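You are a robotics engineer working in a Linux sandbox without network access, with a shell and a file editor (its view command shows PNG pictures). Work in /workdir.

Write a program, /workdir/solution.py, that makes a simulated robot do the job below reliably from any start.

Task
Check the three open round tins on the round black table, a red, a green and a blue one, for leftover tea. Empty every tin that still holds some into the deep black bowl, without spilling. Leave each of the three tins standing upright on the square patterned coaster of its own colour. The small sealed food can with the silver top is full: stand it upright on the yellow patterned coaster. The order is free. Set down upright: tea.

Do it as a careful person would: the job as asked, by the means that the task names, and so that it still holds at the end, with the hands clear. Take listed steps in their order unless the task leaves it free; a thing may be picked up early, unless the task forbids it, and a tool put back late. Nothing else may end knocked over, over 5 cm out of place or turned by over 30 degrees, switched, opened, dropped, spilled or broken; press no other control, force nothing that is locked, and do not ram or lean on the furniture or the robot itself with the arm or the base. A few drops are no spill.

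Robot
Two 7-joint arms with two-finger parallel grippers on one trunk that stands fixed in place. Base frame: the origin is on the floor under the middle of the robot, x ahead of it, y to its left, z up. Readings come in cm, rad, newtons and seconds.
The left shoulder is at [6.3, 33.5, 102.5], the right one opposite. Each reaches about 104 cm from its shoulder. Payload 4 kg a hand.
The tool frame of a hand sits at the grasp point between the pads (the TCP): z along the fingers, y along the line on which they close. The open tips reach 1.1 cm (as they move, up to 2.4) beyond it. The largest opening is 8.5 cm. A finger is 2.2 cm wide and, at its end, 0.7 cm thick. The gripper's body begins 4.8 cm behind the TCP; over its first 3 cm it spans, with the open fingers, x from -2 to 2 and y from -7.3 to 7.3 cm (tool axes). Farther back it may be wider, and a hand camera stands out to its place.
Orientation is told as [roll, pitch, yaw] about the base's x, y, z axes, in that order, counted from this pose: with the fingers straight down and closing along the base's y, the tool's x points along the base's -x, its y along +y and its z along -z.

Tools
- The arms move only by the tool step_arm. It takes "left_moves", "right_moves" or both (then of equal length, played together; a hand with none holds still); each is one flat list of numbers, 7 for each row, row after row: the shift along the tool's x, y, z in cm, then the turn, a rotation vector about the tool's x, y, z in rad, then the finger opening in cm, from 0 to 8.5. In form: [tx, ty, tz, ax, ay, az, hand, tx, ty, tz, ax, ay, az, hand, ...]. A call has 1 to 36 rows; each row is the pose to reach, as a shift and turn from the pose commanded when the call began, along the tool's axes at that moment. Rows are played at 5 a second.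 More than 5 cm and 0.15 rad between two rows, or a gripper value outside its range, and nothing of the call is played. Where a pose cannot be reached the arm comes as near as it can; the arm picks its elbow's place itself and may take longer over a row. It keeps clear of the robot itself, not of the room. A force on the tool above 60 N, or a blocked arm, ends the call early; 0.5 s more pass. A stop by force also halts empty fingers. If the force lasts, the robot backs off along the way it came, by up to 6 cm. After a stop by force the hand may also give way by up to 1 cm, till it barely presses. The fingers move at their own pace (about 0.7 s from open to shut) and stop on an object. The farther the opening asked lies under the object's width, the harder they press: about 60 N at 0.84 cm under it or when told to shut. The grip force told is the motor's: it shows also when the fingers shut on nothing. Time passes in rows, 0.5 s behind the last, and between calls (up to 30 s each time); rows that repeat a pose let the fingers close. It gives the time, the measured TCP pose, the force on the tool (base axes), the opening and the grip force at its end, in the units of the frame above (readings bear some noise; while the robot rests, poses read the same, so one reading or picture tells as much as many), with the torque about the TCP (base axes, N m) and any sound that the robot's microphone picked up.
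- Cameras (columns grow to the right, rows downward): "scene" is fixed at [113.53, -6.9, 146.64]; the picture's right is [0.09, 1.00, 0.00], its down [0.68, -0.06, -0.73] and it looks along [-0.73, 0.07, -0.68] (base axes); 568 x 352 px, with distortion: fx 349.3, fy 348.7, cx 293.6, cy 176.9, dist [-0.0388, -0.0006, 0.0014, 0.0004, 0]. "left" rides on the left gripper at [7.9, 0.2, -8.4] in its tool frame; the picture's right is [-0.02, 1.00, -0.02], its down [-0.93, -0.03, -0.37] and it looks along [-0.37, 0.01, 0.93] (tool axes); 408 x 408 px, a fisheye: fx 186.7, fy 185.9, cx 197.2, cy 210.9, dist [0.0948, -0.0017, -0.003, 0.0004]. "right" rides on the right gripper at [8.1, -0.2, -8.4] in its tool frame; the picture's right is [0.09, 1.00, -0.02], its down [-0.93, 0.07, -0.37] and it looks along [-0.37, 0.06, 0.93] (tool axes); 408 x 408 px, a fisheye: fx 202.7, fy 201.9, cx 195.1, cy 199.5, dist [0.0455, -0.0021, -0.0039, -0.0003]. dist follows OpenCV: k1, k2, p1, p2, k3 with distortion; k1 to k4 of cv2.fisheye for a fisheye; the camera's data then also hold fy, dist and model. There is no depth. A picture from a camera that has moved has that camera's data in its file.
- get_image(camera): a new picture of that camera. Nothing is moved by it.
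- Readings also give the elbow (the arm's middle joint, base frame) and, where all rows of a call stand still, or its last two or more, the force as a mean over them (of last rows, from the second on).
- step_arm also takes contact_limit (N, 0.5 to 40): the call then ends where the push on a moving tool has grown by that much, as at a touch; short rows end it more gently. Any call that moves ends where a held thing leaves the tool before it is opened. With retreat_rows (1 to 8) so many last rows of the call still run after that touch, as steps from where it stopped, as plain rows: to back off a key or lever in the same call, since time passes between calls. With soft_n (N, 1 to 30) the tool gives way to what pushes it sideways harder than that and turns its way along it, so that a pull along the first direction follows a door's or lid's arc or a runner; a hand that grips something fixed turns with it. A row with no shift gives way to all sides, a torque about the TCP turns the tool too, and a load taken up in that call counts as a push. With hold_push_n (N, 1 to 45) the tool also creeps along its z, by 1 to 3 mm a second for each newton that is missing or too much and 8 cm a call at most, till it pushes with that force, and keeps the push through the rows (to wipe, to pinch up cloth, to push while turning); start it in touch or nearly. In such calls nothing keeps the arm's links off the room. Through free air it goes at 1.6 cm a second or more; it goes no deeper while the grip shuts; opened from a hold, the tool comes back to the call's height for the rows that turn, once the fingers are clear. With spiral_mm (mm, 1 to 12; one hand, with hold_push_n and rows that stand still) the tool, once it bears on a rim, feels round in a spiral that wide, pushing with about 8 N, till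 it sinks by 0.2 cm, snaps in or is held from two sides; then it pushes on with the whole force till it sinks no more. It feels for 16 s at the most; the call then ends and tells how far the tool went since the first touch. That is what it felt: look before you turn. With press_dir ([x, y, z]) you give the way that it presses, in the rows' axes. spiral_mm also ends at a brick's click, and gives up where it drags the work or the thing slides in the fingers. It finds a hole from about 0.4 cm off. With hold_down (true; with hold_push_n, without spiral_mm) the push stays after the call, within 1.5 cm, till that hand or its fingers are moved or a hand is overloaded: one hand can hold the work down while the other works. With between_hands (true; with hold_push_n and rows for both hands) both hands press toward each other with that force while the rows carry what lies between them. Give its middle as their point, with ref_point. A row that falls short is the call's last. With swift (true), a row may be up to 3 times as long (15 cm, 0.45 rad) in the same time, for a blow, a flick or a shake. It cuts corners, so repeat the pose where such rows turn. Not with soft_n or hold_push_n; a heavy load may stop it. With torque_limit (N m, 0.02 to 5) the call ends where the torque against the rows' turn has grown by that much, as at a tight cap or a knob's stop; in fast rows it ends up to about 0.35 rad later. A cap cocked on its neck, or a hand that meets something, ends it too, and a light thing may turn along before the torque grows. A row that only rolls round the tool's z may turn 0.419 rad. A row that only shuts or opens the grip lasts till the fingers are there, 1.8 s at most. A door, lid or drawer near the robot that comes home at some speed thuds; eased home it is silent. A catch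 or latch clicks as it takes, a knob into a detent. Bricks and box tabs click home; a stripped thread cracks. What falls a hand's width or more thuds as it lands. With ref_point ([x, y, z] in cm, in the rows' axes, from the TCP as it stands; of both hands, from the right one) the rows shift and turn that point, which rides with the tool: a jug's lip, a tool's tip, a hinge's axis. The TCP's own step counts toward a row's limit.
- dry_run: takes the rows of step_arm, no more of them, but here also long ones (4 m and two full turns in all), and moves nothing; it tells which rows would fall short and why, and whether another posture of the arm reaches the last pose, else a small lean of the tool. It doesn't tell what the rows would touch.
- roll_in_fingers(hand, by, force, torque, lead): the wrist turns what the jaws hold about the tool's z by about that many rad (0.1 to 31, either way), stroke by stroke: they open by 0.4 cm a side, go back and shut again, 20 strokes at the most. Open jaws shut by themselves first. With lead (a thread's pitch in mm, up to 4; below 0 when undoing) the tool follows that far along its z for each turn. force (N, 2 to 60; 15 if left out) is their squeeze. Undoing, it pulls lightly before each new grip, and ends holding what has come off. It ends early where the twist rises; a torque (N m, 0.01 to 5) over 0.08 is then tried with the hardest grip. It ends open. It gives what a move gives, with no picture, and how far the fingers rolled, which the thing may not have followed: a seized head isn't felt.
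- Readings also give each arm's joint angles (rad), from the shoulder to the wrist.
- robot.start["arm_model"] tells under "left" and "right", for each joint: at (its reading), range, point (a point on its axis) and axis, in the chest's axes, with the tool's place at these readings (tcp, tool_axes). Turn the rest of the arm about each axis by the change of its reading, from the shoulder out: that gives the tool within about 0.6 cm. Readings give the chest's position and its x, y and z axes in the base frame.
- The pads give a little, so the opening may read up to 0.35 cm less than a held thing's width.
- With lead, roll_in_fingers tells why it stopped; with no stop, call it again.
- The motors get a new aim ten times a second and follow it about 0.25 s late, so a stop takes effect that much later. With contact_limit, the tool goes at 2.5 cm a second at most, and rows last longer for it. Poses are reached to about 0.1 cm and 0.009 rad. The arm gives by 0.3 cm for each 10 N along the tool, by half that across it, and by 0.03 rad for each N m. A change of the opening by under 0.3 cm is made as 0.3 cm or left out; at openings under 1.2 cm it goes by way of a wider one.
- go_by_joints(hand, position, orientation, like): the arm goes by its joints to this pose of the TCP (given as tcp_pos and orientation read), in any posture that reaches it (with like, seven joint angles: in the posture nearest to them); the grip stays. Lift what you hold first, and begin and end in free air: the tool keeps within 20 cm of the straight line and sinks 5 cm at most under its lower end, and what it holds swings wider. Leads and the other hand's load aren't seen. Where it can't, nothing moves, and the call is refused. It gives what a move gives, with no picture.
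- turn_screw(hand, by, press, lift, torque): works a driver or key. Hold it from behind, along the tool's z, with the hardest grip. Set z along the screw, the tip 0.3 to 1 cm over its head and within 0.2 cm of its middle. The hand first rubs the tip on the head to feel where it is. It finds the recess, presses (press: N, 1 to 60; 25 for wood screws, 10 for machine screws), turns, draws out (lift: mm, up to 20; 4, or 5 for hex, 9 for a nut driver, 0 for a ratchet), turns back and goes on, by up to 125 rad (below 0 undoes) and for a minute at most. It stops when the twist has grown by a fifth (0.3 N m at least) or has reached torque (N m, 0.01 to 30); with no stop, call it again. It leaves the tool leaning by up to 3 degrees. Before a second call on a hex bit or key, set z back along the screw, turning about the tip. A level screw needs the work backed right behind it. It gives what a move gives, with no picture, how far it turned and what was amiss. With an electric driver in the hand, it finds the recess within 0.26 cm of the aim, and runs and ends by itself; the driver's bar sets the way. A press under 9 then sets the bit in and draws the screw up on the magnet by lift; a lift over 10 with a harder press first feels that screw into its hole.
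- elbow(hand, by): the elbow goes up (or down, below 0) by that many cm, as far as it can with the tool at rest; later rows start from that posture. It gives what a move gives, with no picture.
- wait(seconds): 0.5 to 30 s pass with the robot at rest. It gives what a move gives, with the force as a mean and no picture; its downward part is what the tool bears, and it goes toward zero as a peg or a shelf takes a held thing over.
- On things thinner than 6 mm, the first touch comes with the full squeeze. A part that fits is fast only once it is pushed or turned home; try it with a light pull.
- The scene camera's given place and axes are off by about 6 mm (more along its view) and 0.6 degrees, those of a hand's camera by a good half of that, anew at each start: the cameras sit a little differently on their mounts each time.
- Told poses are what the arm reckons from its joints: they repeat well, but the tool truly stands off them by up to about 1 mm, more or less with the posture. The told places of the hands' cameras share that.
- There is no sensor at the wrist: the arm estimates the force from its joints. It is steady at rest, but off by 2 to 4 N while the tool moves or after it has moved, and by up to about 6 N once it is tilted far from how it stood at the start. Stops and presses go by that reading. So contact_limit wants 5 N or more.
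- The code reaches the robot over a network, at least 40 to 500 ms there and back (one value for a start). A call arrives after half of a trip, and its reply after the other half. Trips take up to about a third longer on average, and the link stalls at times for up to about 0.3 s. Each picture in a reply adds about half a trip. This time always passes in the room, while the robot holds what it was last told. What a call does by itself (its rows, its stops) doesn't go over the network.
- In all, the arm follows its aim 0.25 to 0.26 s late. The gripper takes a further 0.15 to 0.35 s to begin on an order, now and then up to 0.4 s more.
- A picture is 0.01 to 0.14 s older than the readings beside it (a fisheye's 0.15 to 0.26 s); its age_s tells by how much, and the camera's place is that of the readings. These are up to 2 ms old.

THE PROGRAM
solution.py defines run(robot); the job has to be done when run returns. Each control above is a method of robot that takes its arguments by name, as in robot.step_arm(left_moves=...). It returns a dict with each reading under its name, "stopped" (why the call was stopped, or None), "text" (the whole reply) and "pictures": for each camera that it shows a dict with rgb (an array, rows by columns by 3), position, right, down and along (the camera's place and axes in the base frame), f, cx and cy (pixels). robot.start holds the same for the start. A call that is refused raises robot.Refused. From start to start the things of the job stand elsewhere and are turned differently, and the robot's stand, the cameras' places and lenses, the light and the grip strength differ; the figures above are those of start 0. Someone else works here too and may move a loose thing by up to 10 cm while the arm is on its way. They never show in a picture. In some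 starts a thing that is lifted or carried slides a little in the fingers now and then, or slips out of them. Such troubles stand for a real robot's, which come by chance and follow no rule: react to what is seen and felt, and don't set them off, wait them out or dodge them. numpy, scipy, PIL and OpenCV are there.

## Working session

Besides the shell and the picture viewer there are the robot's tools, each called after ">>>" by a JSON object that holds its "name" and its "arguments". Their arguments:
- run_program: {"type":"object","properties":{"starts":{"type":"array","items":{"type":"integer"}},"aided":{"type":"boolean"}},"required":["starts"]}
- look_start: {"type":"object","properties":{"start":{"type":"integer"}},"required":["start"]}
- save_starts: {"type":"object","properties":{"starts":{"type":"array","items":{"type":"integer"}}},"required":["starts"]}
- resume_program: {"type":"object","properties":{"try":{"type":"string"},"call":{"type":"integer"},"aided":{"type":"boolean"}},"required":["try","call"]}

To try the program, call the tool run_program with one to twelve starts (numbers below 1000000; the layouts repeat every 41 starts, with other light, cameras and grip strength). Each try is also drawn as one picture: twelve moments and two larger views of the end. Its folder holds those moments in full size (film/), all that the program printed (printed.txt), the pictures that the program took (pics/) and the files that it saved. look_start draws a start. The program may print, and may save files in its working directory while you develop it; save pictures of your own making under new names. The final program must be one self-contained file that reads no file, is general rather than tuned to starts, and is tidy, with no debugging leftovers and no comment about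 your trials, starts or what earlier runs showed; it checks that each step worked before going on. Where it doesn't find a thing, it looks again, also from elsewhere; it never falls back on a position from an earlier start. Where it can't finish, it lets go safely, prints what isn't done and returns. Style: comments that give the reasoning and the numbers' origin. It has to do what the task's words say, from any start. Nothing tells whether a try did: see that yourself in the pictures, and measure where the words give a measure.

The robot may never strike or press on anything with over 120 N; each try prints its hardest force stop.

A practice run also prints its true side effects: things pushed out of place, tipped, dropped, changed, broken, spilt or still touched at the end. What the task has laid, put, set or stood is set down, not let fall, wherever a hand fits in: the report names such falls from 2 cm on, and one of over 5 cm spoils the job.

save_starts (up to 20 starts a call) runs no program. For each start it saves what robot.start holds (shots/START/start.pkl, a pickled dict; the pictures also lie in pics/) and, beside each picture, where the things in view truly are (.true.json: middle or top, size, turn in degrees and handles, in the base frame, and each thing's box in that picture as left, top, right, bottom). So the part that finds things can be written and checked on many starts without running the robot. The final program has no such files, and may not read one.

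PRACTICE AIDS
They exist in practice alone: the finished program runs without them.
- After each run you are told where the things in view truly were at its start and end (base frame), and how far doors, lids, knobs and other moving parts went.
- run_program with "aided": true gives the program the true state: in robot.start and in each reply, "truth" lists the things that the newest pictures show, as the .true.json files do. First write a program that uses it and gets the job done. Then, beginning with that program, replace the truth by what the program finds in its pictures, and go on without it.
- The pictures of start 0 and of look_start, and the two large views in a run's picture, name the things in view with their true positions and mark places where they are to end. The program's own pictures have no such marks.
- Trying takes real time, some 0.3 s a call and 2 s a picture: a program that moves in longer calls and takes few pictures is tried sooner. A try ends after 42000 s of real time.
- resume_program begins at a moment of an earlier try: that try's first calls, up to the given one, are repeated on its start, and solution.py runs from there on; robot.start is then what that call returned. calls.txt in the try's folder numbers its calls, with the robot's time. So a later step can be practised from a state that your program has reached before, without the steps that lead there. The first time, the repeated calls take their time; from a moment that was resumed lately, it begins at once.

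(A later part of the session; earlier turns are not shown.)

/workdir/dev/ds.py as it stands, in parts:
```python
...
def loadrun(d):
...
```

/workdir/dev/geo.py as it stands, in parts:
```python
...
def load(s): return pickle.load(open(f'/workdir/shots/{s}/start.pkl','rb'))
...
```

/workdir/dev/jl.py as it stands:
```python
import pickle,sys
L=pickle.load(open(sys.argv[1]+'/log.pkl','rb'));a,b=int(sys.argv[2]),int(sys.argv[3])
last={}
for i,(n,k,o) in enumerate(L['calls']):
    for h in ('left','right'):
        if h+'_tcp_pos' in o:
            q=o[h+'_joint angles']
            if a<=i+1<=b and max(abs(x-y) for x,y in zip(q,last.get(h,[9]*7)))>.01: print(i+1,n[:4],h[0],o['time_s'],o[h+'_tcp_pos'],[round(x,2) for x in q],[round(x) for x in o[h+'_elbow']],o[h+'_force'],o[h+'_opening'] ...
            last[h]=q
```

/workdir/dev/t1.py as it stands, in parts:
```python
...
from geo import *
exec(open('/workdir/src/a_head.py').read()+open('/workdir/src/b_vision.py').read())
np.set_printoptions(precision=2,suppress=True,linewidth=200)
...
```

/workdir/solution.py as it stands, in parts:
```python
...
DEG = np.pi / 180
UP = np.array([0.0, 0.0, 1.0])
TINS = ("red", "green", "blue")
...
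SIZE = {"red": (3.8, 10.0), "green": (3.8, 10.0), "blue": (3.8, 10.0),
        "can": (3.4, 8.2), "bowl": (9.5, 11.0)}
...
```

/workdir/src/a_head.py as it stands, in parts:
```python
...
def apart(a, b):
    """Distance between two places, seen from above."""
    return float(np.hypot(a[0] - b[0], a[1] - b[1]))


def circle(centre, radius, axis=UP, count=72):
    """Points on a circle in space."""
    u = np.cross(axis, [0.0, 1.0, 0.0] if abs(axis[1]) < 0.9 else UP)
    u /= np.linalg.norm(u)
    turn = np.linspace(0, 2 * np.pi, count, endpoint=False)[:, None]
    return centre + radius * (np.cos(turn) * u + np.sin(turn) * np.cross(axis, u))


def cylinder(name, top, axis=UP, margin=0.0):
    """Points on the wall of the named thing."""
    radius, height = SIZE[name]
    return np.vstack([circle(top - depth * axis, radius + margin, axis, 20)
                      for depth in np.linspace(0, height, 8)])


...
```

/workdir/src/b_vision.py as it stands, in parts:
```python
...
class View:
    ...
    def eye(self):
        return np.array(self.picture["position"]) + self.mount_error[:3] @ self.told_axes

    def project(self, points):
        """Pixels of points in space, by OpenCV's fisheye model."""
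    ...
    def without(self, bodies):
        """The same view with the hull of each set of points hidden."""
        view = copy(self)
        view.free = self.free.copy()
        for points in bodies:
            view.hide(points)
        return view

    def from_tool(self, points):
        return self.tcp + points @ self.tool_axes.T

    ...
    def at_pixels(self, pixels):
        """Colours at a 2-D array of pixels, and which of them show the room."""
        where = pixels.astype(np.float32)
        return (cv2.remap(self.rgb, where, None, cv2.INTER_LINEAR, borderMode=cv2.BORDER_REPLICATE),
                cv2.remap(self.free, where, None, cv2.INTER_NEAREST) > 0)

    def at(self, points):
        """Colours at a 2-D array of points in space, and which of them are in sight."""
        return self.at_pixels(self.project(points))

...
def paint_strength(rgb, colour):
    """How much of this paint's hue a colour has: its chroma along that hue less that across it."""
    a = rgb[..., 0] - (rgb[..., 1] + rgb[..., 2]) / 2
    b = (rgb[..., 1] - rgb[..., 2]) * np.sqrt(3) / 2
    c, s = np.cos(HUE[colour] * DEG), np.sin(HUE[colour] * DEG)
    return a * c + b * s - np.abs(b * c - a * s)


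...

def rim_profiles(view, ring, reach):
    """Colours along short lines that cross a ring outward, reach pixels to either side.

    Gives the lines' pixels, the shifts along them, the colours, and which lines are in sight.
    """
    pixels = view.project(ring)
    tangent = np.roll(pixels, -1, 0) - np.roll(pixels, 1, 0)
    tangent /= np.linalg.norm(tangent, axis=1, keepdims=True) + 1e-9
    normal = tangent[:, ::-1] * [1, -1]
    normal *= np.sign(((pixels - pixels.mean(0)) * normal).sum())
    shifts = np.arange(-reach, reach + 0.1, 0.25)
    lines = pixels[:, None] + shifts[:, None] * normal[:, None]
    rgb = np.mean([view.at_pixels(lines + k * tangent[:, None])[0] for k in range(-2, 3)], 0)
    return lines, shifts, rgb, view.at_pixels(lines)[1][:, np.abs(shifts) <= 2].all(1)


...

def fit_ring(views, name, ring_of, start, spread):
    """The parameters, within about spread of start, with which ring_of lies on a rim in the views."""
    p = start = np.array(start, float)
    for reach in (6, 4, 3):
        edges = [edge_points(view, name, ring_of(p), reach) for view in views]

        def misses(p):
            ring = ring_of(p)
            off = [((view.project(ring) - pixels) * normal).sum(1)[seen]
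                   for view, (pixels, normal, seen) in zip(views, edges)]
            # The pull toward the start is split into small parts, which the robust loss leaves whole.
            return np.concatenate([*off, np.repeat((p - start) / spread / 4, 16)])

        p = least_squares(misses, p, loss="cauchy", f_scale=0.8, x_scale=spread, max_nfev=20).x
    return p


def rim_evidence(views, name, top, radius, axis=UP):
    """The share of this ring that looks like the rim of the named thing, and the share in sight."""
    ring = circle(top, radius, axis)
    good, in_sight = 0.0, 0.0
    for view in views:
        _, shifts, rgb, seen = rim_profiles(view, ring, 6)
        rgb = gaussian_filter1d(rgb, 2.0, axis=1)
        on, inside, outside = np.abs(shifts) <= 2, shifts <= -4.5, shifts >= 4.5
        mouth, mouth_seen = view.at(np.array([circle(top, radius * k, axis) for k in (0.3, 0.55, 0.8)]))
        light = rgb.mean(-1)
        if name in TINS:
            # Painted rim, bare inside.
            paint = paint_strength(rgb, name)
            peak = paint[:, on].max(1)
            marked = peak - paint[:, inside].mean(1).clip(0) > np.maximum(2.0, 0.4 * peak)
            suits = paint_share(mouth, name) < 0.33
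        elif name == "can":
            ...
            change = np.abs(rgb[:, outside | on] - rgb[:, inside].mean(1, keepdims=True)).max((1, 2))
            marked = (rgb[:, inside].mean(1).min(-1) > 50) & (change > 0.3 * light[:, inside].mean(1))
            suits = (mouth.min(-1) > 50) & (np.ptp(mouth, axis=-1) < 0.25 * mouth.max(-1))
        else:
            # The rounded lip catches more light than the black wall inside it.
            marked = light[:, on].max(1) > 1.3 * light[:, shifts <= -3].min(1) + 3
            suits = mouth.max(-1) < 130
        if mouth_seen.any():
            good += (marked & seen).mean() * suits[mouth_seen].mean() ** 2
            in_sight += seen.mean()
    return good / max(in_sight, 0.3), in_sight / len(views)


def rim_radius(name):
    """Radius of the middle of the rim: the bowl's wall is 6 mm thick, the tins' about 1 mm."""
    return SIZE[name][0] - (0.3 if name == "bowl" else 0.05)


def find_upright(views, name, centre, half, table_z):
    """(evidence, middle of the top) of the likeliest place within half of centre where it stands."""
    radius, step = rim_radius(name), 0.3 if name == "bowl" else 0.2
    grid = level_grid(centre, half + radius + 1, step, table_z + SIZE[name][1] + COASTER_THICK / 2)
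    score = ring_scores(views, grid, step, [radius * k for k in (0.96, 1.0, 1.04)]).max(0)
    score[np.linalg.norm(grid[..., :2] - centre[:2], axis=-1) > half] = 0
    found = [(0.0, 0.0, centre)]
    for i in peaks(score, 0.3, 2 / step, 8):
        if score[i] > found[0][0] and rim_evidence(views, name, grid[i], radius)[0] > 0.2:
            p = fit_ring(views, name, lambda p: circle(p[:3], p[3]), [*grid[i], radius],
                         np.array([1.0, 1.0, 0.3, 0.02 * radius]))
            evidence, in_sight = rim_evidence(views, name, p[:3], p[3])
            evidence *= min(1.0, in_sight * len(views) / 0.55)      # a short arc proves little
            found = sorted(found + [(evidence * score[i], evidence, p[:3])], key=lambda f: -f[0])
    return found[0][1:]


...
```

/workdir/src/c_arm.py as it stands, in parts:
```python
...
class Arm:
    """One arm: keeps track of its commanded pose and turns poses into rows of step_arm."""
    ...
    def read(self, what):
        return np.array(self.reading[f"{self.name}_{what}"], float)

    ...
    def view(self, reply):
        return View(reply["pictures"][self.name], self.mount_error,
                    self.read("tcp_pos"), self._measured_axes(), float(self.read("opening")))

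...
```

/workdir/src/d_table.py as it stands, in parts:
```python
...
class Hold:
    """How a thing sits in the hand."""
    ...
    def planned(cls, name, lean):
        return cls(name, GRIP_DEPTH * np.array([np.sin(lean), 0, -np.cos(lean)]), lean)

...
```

```bash
cd /workdir && cat > dev/t6.py <<'E'
exec(open('/workdir/dev/ds.py').read())
import os
pk=peaks
C=pickle.load(open('/tmp/C.pkl','rb')) if os.path.exists('/tmp/C.pkl') else {}
def rnd(v,name,p):
    ring=circle(p[:3],p[3])
    px=v.project(ring);t=np.roll(px,-1,0)-np.roll(px,1,0);t/=np.linalg.norm(t,axis=1,keepdims=True)+1e-9
    n=t[:,::-1]*[1,-1];a=np.arange(-2,2.1,1.)
    P=np.array([np.sqrt(v.at_pixels(px[:,None]+a[:,None]*n[:,None]+k*t[:,None])[0]+4) for k in np.arange(-3,4)])
    gt,gn=np.gradient(P,axis=(0,2));S=lambda x:x.sum((0,2,3))
    ang=np.abs(np.arctan2(2*S(gt*gn),S(gn*gn)-S(gt*gt))/2)/DEG
    seen=v.at_pixels(px[:,None]+a[:,None]*n[:,None])[1].all(1)
    return [(ang[seen]<t).mean() if seen.any() else 0 for t in (5,8,12)]
def fr(v,name,top):
    r=rim_radius(name)
    return fit_ring([v],name,lambda p: circle(p[:3],p[3]),[*top,r],np.array([1,1,.3,.02*r]))
R=[]
for d in sys.argv[1:]:
    tb,vs,L=loadrun(d)
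    for k,v0 in enumerate(vs):
        held=v0.r['name'] if v0.r['cmd']<8 else None
        if v0.tcp[2]<tb.z+11 or v0.r['pose'][4]<-.4: continue
        v=v0
        if held: h=Hold.planned(held,v.r['pose'][4]);v=v0.without([v0.from_tool(cylinder(held,h.top,h.axis,.5))])
        for name,top in v0.top.items():
            if name==held: continue
            vis=v.at(circle(top,rim_radius(name))[None])[1].mean()
            if (d,k,name) not in C:
                peaks=pk
                e,p=find_upright([v],name,top,12,tb.z)
                def peaks(score,least,sp,most):
                    n=len(score)/2; return [i for i in pk(score,least,sp,most) if np.hypot(i[0]-n,i[1]-n)>sp*1.2]
                e2,p2=find_upright([v],name,top,12,tb.z)
                if apart(p2,top)<1.5 or apart(p2,tb.middle)>27: e2=0
                C[d,k,name]=e,fr(v,name,p),e2,fr(v,name,p2)
            e,p,e2,p2=C[d,k,name]
            R.append((name,d,k,vis,apart(v.eye,top)/(v.eye[2]-top[2]),e,apart(p,top),e2,v.eye[2]-top[2],*rnd(v,name,p),*(rnd(v,name,p2) if e2 else [0,0,0])))
pickle.dump(C,open('/tmp/C.pkl','wb'))
for n in SIZE:
    Q=[r for r in R if r[0]==n];A=np.array([r[3:] for r in Q]);g=(A[:,0]>.6)&(A[:,1]<1.2);o=g&(A[:,1]<.5)&(A[:,5]<26)
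    for j in range(3):
        print(n,j,'true',np.percentile((A[:,2]*A[:,6+j])[g],[0,5,50]),'over',np.percentile((A[:,2]*A[:,6+j])[o],[0,5,50]),'false',np.percentile(A[:,4]*A[:,9+j],[50,95,99,100]))
E
time python3 dev/t6.py runs/005_* runs/004_start2
```

```text
red 0 true [0.07 0.35 0.81] over [0.65 0.67 0.81] false [0.04 0.11 0.15 0.17]
red 1 true [0.11 0.47 0.94] over [0.83 0.85 0.93] false [0.06 0.18 0.2  0.25]
red 2 true [0.18 0.6  0.99] over [0.94 0.95 0.99] false [0.1  0.25 0.31 0.35]
green 0 true [0.15 0.29 0.69] over [0.5  0.56 0.78] false [0.   0.04 0.08 0.15]
green 1 true [0.18 0.41 0.83] over [0.65 0.72 0.94] false [0.   0.06 0.1  0.19]
green 2 true [0.2  0.49 0.89] over [0.72 0.78 0.99] false [0.   0.09 0.14 0.24]
blue 0 true [0.19 0.47 0.76] over [0.44 0.63 0.78] false [0.   0.05 0.12 0.21]
blue 1 true [0.32 0.64 0.87] over [0.71 0.81 0.92] false [0.   0.06 0.15 0.25]
blue 2 true [0.39 0.78 0.93] over [0.9  0.92 0.98] false [0.   0.1  0.2  0.26]
can 0 true [0.18 0.34 0.6 ] over [0.52 0.56 0.74] false [0.03 0.14 0.18 0.18]
can 1 true [0.25 0.48 0.75] over [0.71 0.74 0.85] false [0.05 0.2  0.26 0.33]
can 2 true [0.38 0.62 0.85] over [0.78 0.82 0.92] false [0.08 0.28 0.36 0.43]
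bowl 0 true [0.25 0.35 0.57] over [0.3  0.45 0.58] false [0.04 0.1  0.22 0.33]
bowl 1 true [0.39 0.49 0.71] over [0.51 0.59 0.71] false [0.06 0.16 0.34 0.38]
bowl 2 true [0.49 0.58 0.78] over [0.64 0.68 0.78] false [0.09 0.2  0.41 0.47]
real	2m8.423s
user	2m8.338s
sys	0m0.268s
```

```bash
cd /workdir && python3 - <<'E'
import re
p='src/b_vision.py';s=open(p).read()
a=s.index('def rim_profiles');b=s.index('def fit_ring')
s=s[:a]+'''class RimProfiles:
    """The colours along short lines that cross a ring outward, reach pixels to either side."""

    def __init__(self, view, ring, reach):
        self.pixels = view.project(ring)
        tangent = np.roll(self.pixels, -1, 0) - np.roll(self.pixels, 1, 0)
        tangent /= np.linalg.norm(tangent, axis=1, keepdims=True) + 1e-9
        self.normal = tangent[:, ::-1] * [1, -1]
        self.normal *= np.sign(((self.pixels - self.pixels.mean(0)) * self.normal).sum())
        self.shifts = np.arange(-reach, reach + 0.1, 0.25)
        on_ring = np.abs(self.shifts) <= 2
        lines = self.pixels[:, None] + self.shifts[:, None] * self.normal[:, None]
        patches = np.array([view.at_pixels(lines + k * tangent[:, None])[0] for k in range(-3, 4)])
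        self.rgb = patches[1:-1].mean(0)
        self.seen = view.at_pixels(lines[:, on_ring])[1].all(1)
        # The angle by which the edges in each patch run off the ring's own direction.
        along, across = np.gradient(np.sqrt(patches[:, :, on_ring][:, :, ::4] + 4), axis=(0, 2))
        self.skew = np.abs(np.angle(((across + 1j * along) ** 2).sum((0, 2, 3)))) / 2


def edge_points(view, name, ring, reach):
    """The rim's strongest edge within reach pixels of each point of a ring: pixels, normals, valid."""
    rim = RimProfiles(view, ring, reach + 3)
    # A tin's rim is told by its paint and by the light, the others by the light alone.
    signal = np.sqrt(rim.rgb + 4)
    if name in TINS:
        signal = np.dstack([signal, 0.5 * paint_strength(rim.rgb, name).clip(0)])
    slope = np.linalg.norm(gaussian_filter1d(signal, 2.5, axis=1, order=1), axis=-1)
    slope = gaussian_filter1d(slope, 5.0, axis=1)       # merges the two flanks of a thin rim
    best = rim.shifts[(slope * (np.abs(rim.shifts) <= reach)).argmax(1)]
    return rim.pixels + best[:, None] * rim.normal, rim.normal, rim.seen


'''+s[b:]
s=s.replace('''        _, shifts, rgb, seen = rim_profiles(view, ring, 6)
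        rgb = gaussian_filter1d(rgb, 2.0, axis=1)
        on, inside, outside = np.abs(shifts) <= 2, shifts <= -4.5, shifts >= 4.5
''','''        rim = RimProfiles(view, ring, 6)
        rgb = gaussian_filter1d(rim.rgb, 2.0, axis=1)
        on, inside, outside = np.abs(rim.shifts) <= 2, rim.shifts <= -4.5, rim.shifts >= 4.5
''')
s=s.replace('''            good += (marked & seen).mean() * suits[mouth_seen].mean() ** 2
            in_sight += seen.mean()
''','''            # A coaster's border or a patch of glare may have the colours, but it is not round.
            good += (marked & rim.seen & (rim.skew < 11 * DEG)).mean() * suits[mouth_seen].mean() ** 2
            in_sight += rim.seen.mean()
''')
s=s.replace("rim_evidence(views, name, grid[i], radius)[0] > 0.2","rim_evidence(views, name, grid[i], radius)[0] > 0.12")
open(p,'w').write(s)
E
cat > dev/t7.py <<'E'
exec(open('/workdir/dev/ds.py').read())
def tea(view,name,top,axis=UP):
    radius,height=SIZE[name]
    def through(points):
        k=((top-view.eye)@axis)/((points-view.eye)@axis)
        cross=view.eye+k[:,None]*(points-view.eye)
        rgb,seen=view.at(points[None])
        ok=seen[0]&(np.linalg.norm(cross-top,axis=1)<0.85*radius)
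        return rgb[0][ok],ok.mean()
    fl,n=through(np.vstack([circle(top-(height-.3)*axis,k*radius,axis,24) for k in(.15,.3,.45,.6,.75)]))
    wl,m=through(np.vstack([circle(top-d*axis,radius,axis,48) for d in(1,2,3,4,5)]))
    if n<.15: return None
    w=lambda c:np.median((c[:,0]-(c[:,1]+c[:,2])/2)/(c.mean(1)+10)) if len(c)>5 else np.nan
    return n,m,w(fl),w(wl),np.median(fl,0)
for d in sys.argv[1:]:
    tb,vs,L=loadrun(d);O={}
    poured=set()
    for k,v in enumerate(vs):
        held=v.r['name'] if v.r['cmd']<8 else None
        if v.r['pose'][4]<-.4: poured.add(held);continue
        if held: h=Hold.planned(held,v.r['pose'][4]);v2=v.without([v.from_tool(cylinder(held,h.top,h.axis,.5))])
        for name,top in v.top.items():
            if name not in TINS: continue
            r=tea(v2 if held and held!=name else v,name,top)
            if r: O.setdefault((name,name!='blue' and name not in poured),[]).append((r[2],r[2]-r[3],r[4].mean(),k))
    print(d[-7:],' '.join(f"{n[0]}{'T' if t else 'e'} {np.min(A,0)[0]:.2f}..{np.max(A,0)[0]:.2f}/{np.nanmin(A,0)[1]:.2f}..{np.nanmax(A,0)[1]:.2f}" for (n,t),A in sorted(O.items(),key=lambda x:x[0][::-1])))
E
python3 dev/t7.py runs/005_* runs/004_start2 2>&1 | grep -v Warn
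```

```text
start10 be -0.01..-0.00/0.01..0.02 gT 0.26..0.39/0.25..0.40 rT 0.26..0.33/0.25..0.32
start11 be -0.01..0.01/-0.01..0.03 ge -0.01..0.00/-0.02..0.00 re -0.00..0.00/-0.01..-0.00 gT 0.22..0.32/0.22..0.32 rT 0.32..0.36/0.31..0.35
start16 be -0.00..0.01/0.01..0.03 gT 0.26..0.42/0.26..0.41 rT 0.25..0.38/0.22..0.36
start17 be -0.01..0.01/0.00..0.03 gT 0.25..0.33/0.25..0.33 rT 0.27..0.32/0.27..0.31
start18 be -0.05..-0.01/-0.05..0.00 ge -0.02..-0.01/-0.06..0.01 re -0.03..-0.00/-0.04..-0.02 gT 0.27..0.33/0.26..0.35 rT 0.28..0.35/0.28..0.37
_start3 be -0.02..0.00/-0.03..0.01 ge -0.02..-0.01/-0.04..-0.01 re -0.01..-0.00/0.00..0.01 gT 0.17..0.33/0.13..0.35 rT 0.23..0.37/0.19..0.38
_start5 be -0.00..0.01/-0.01..-0.01 gT 0.27..0.39/0.25..0.38 rT 0.33..0.35/0.30..0.32
_start9 gT 0.31..0.45/0.31..0.48 rT 0.24..0.37/0.21..0.36
_start2 be -0.02..0.01/-0.02..-0.00 gT 0.30..0.41/0.27..0.41 rT 0.34..0.51/0.31..0.49
```

```bash
cd /workdir && python3 - <<'E'
import sys;sys.path.insert(0,'dev')
exec(open('/workdir/dev/ds.py').read())
d=load(0);rb=types.SimpleNamespace(start=d)
for h in('left','right'):
    a=Arm(rb,h);print(np.array(a.model['range']).T,a.upper_arm,a.forearm,a.hand_length,a.shoulder)
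E
cat dev/t3.py; python3 dev/jl.py runs/005_start3 104 165; cat runs/005_start10/printed.txt | tail -8
```

```text
[[-3.05 -2.2  -3.05  0.03 -3.05 -2.04 -3.05]
 [ 3.05  2.2   3.05  2.53  3.05  2.04  3.05]] 42.07974572166519 31.449034961346587 30.95000161550884 [  6.31  33.48 102.48]
[[-3.05 -2.2  -3.05  0.03 -3.05 -2.04 -3.05]
 [ 3.05  2.2   3.05  2.53  3.05  2.04  3.05]] 42.08420843974614 31.439169836368134 30.95 [  5.82 -33.48 102.48]
import sys,time,types; sys.path.insert(0,'/workdir/dev')
from geo import *
exec(''.join(open(f'/workdir/src/{n}.py').read() for n in('a_head','b_vision','c_arm','d_table')))
np.set_printoptions(precision=2,suppress=True,linewidth=200)
for h in('left','right'):
    a=Arm(types.SimpleNamespace(start=load(2)),h)
    for p in (a.parking,np.array([57,-3,92,2.44*a.inward,-1.4])):
        q=a.posture(p);t,R,_,_=a._links(q);print(q,t-p[:3],np.abs(R-tool_axes(p)).max())
L=pickle.load(open('runs/004_start2/log.pkl','rb'))
a=Arm(types.SimpleNamespace(start=load(2)),'left');a.reading=L['calls'][128][2];a._take_measured_pose()
P=a.line_to(np.r_[61,10,93,-72*DEG,35*DEG],2);print(a._leftmost_joint(P),a.posture(P[::2]),a.strain(P[::2]))
104 step r 160.5 [68.59, -1.08, 95.15] [0.51, 0.7, -0.1, 1.28, 0.43, 0.71, -0.7] [30, -20, 135] [-0.5, 0.6, 1.6] 8.51
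107 go_b r 169.7 [44.33, -12.2, 95.12] [0.26, 0.37, 0.01, 1.79, -0.42, 0.99, 1.72] [21, -30, 142] [-0.5, -0.9, 1.8] 8.51
111 step r 172.6 [44.36, -12.23, 88.12] [0.23, 0.48, -0.03, 1.89, -0.47, 0.8, 1.81] [25, -29, 140] [1.0, -0.4, 3.0] 8.51
116 step r 179.3 [44.41, -12.36, 80.58] [0.2, 0.64, -0.07, 1.95, -0.56, 0.59, 1.95] [31, -29, 136] [-0.4, 1.4, 1.3] 8.51
121 step r 184.3 [44.43, -12.36, 82.0] [0.2, 0.6, -0.06, 1.94, -0.54, 0.63, 1.92] [30, -29, 137] [-0.7, -1.9, -1.7] 7.39
125 step r 188.3 [44.41, -12.33, 95.14] [0.26, 0.37, 0.01, 1.79, -0.42, 0.99, 1.72] [21, -30, 142] [-0.2, -0.5, -1.7] 7.39
129 step r 192.6 [53.03, 3.26, 93.85] [0.46, 0.73, -0.04, 1.19, -0.35, 1.21, 1.61] [31, -21, 134] [0.0, -0.3, -1.8] 7.39
133 step r 201.8 [55.39, 5.51, 92.59] [1.26, 0.88, 0.41, 1.31, 0.65, 1.04, 1.27] [17, -2, 129] [1.8, 0.7, -2.3] 7.39
134 step r 207.2 [53.17, 6.89, 96.67] [1.57, 1.24, 0.72, 1.3, 0.93, 1.25, 0.89] [7, 7, 116] [2.5, 1.9, 0.3] 7.39
139 step r 218.4 [48.65, 2.68, 94.61] [0.85, 0.62, 0.3, 1.33, -0.24, 1.16, 0.66] [23, -15, 137] [1.9, -0.9, 1.1] 7.39
140 step r 220.6 [47.0, 4.47, 93.91] [1.03, 0.47, 0.43, 1.7, -0.34, 0.67, 0.3] [16, -17, 140] [1.3, 0.9, 0.0] 7.39
142 step r 222.1 [47.03, 4.56, 95.15] [1.04, 0.46, 0.44, 1.68, -0.33, 0.71, 0.29] [16, -17, 140] [1.5, 0.2, -1.1] 7.39
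146 step r 225.9 [53.05, 15.9, 95.09] [0.99, 0.73, 0.39, 1.19, -0.35, 0.93, 0.23] [22, -10, 134] [0.7, 0.1, -0.9] 7.39
150 step r 229.5 [59.24, 22.22, 95.11] [0.91, 0.98, 0.38, 0.67, -0.36, 1.19, 0.14] [28, -6, 126] [-0.4, -0.9, -0.4] 7.39
152 step r 232.0 [59.22, 22.24, 83.94] [0.93, 1.06, 0.37, 0.86, -0.41, 0.92, 0.2] [29, -4, 123] [-0.2, -0.3, -0.3] 7.39
155 step r 237.8 [59.25, 22.32, 81.16] [0.93, 1.09, 0.35, 0.89, -0.41, 0.86, 0.21] [29, -3, 122] [1.1, 0.6, 2.5] 7.39
158 step r 241.7 [59.2, 22.34, 95.12] [0.91, 0.98, 0.37, 0.67, -0.35, 1.19, 0.13] [28, -6, 126] [0.6, 0.0, 1.1] 8.51
161 go_b r 246.3 [68.28, -29.52, 140.5] [0.05, 0.22, 0.0, 0.86, -0.02, 1.1, 0.02] [15, -33, 144] [0.5, 1.6, 1.5] 8.51
162 go_b l 251.1 [58.47, -11.37, 95.06] [0.46, 0.87, -0.06, 0.95, -0.48, 1.19, 1.41] [35, 19, 130] [0.3, -2.0, 0.9] 8.51
#  find 39 can [0.14 0.02 0.32]
None
#  held 45 103.6 [-0.69 -0.    1.48] tilt 0 z 78.8 open 6.81 75.7
#  held 49 107.7 [-0.66  0.03  1.44] tilt 0 z 80.3 open 6.81 76.1
# 51 110.7 step_arm ['stopped in row 6 (right hand): the held thing left the tool; the commanded pose is now the measured one']
TROUBLE stopped in row 6 (right hand): the held thing left the tool; the commanded pose is now the measured one
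#  held 55 114.1 [-4.18 -0.62 10.36] tilt 0 z 88.4 open 0.0 55.2
#  left elbow max rel 43.7 views 18
```

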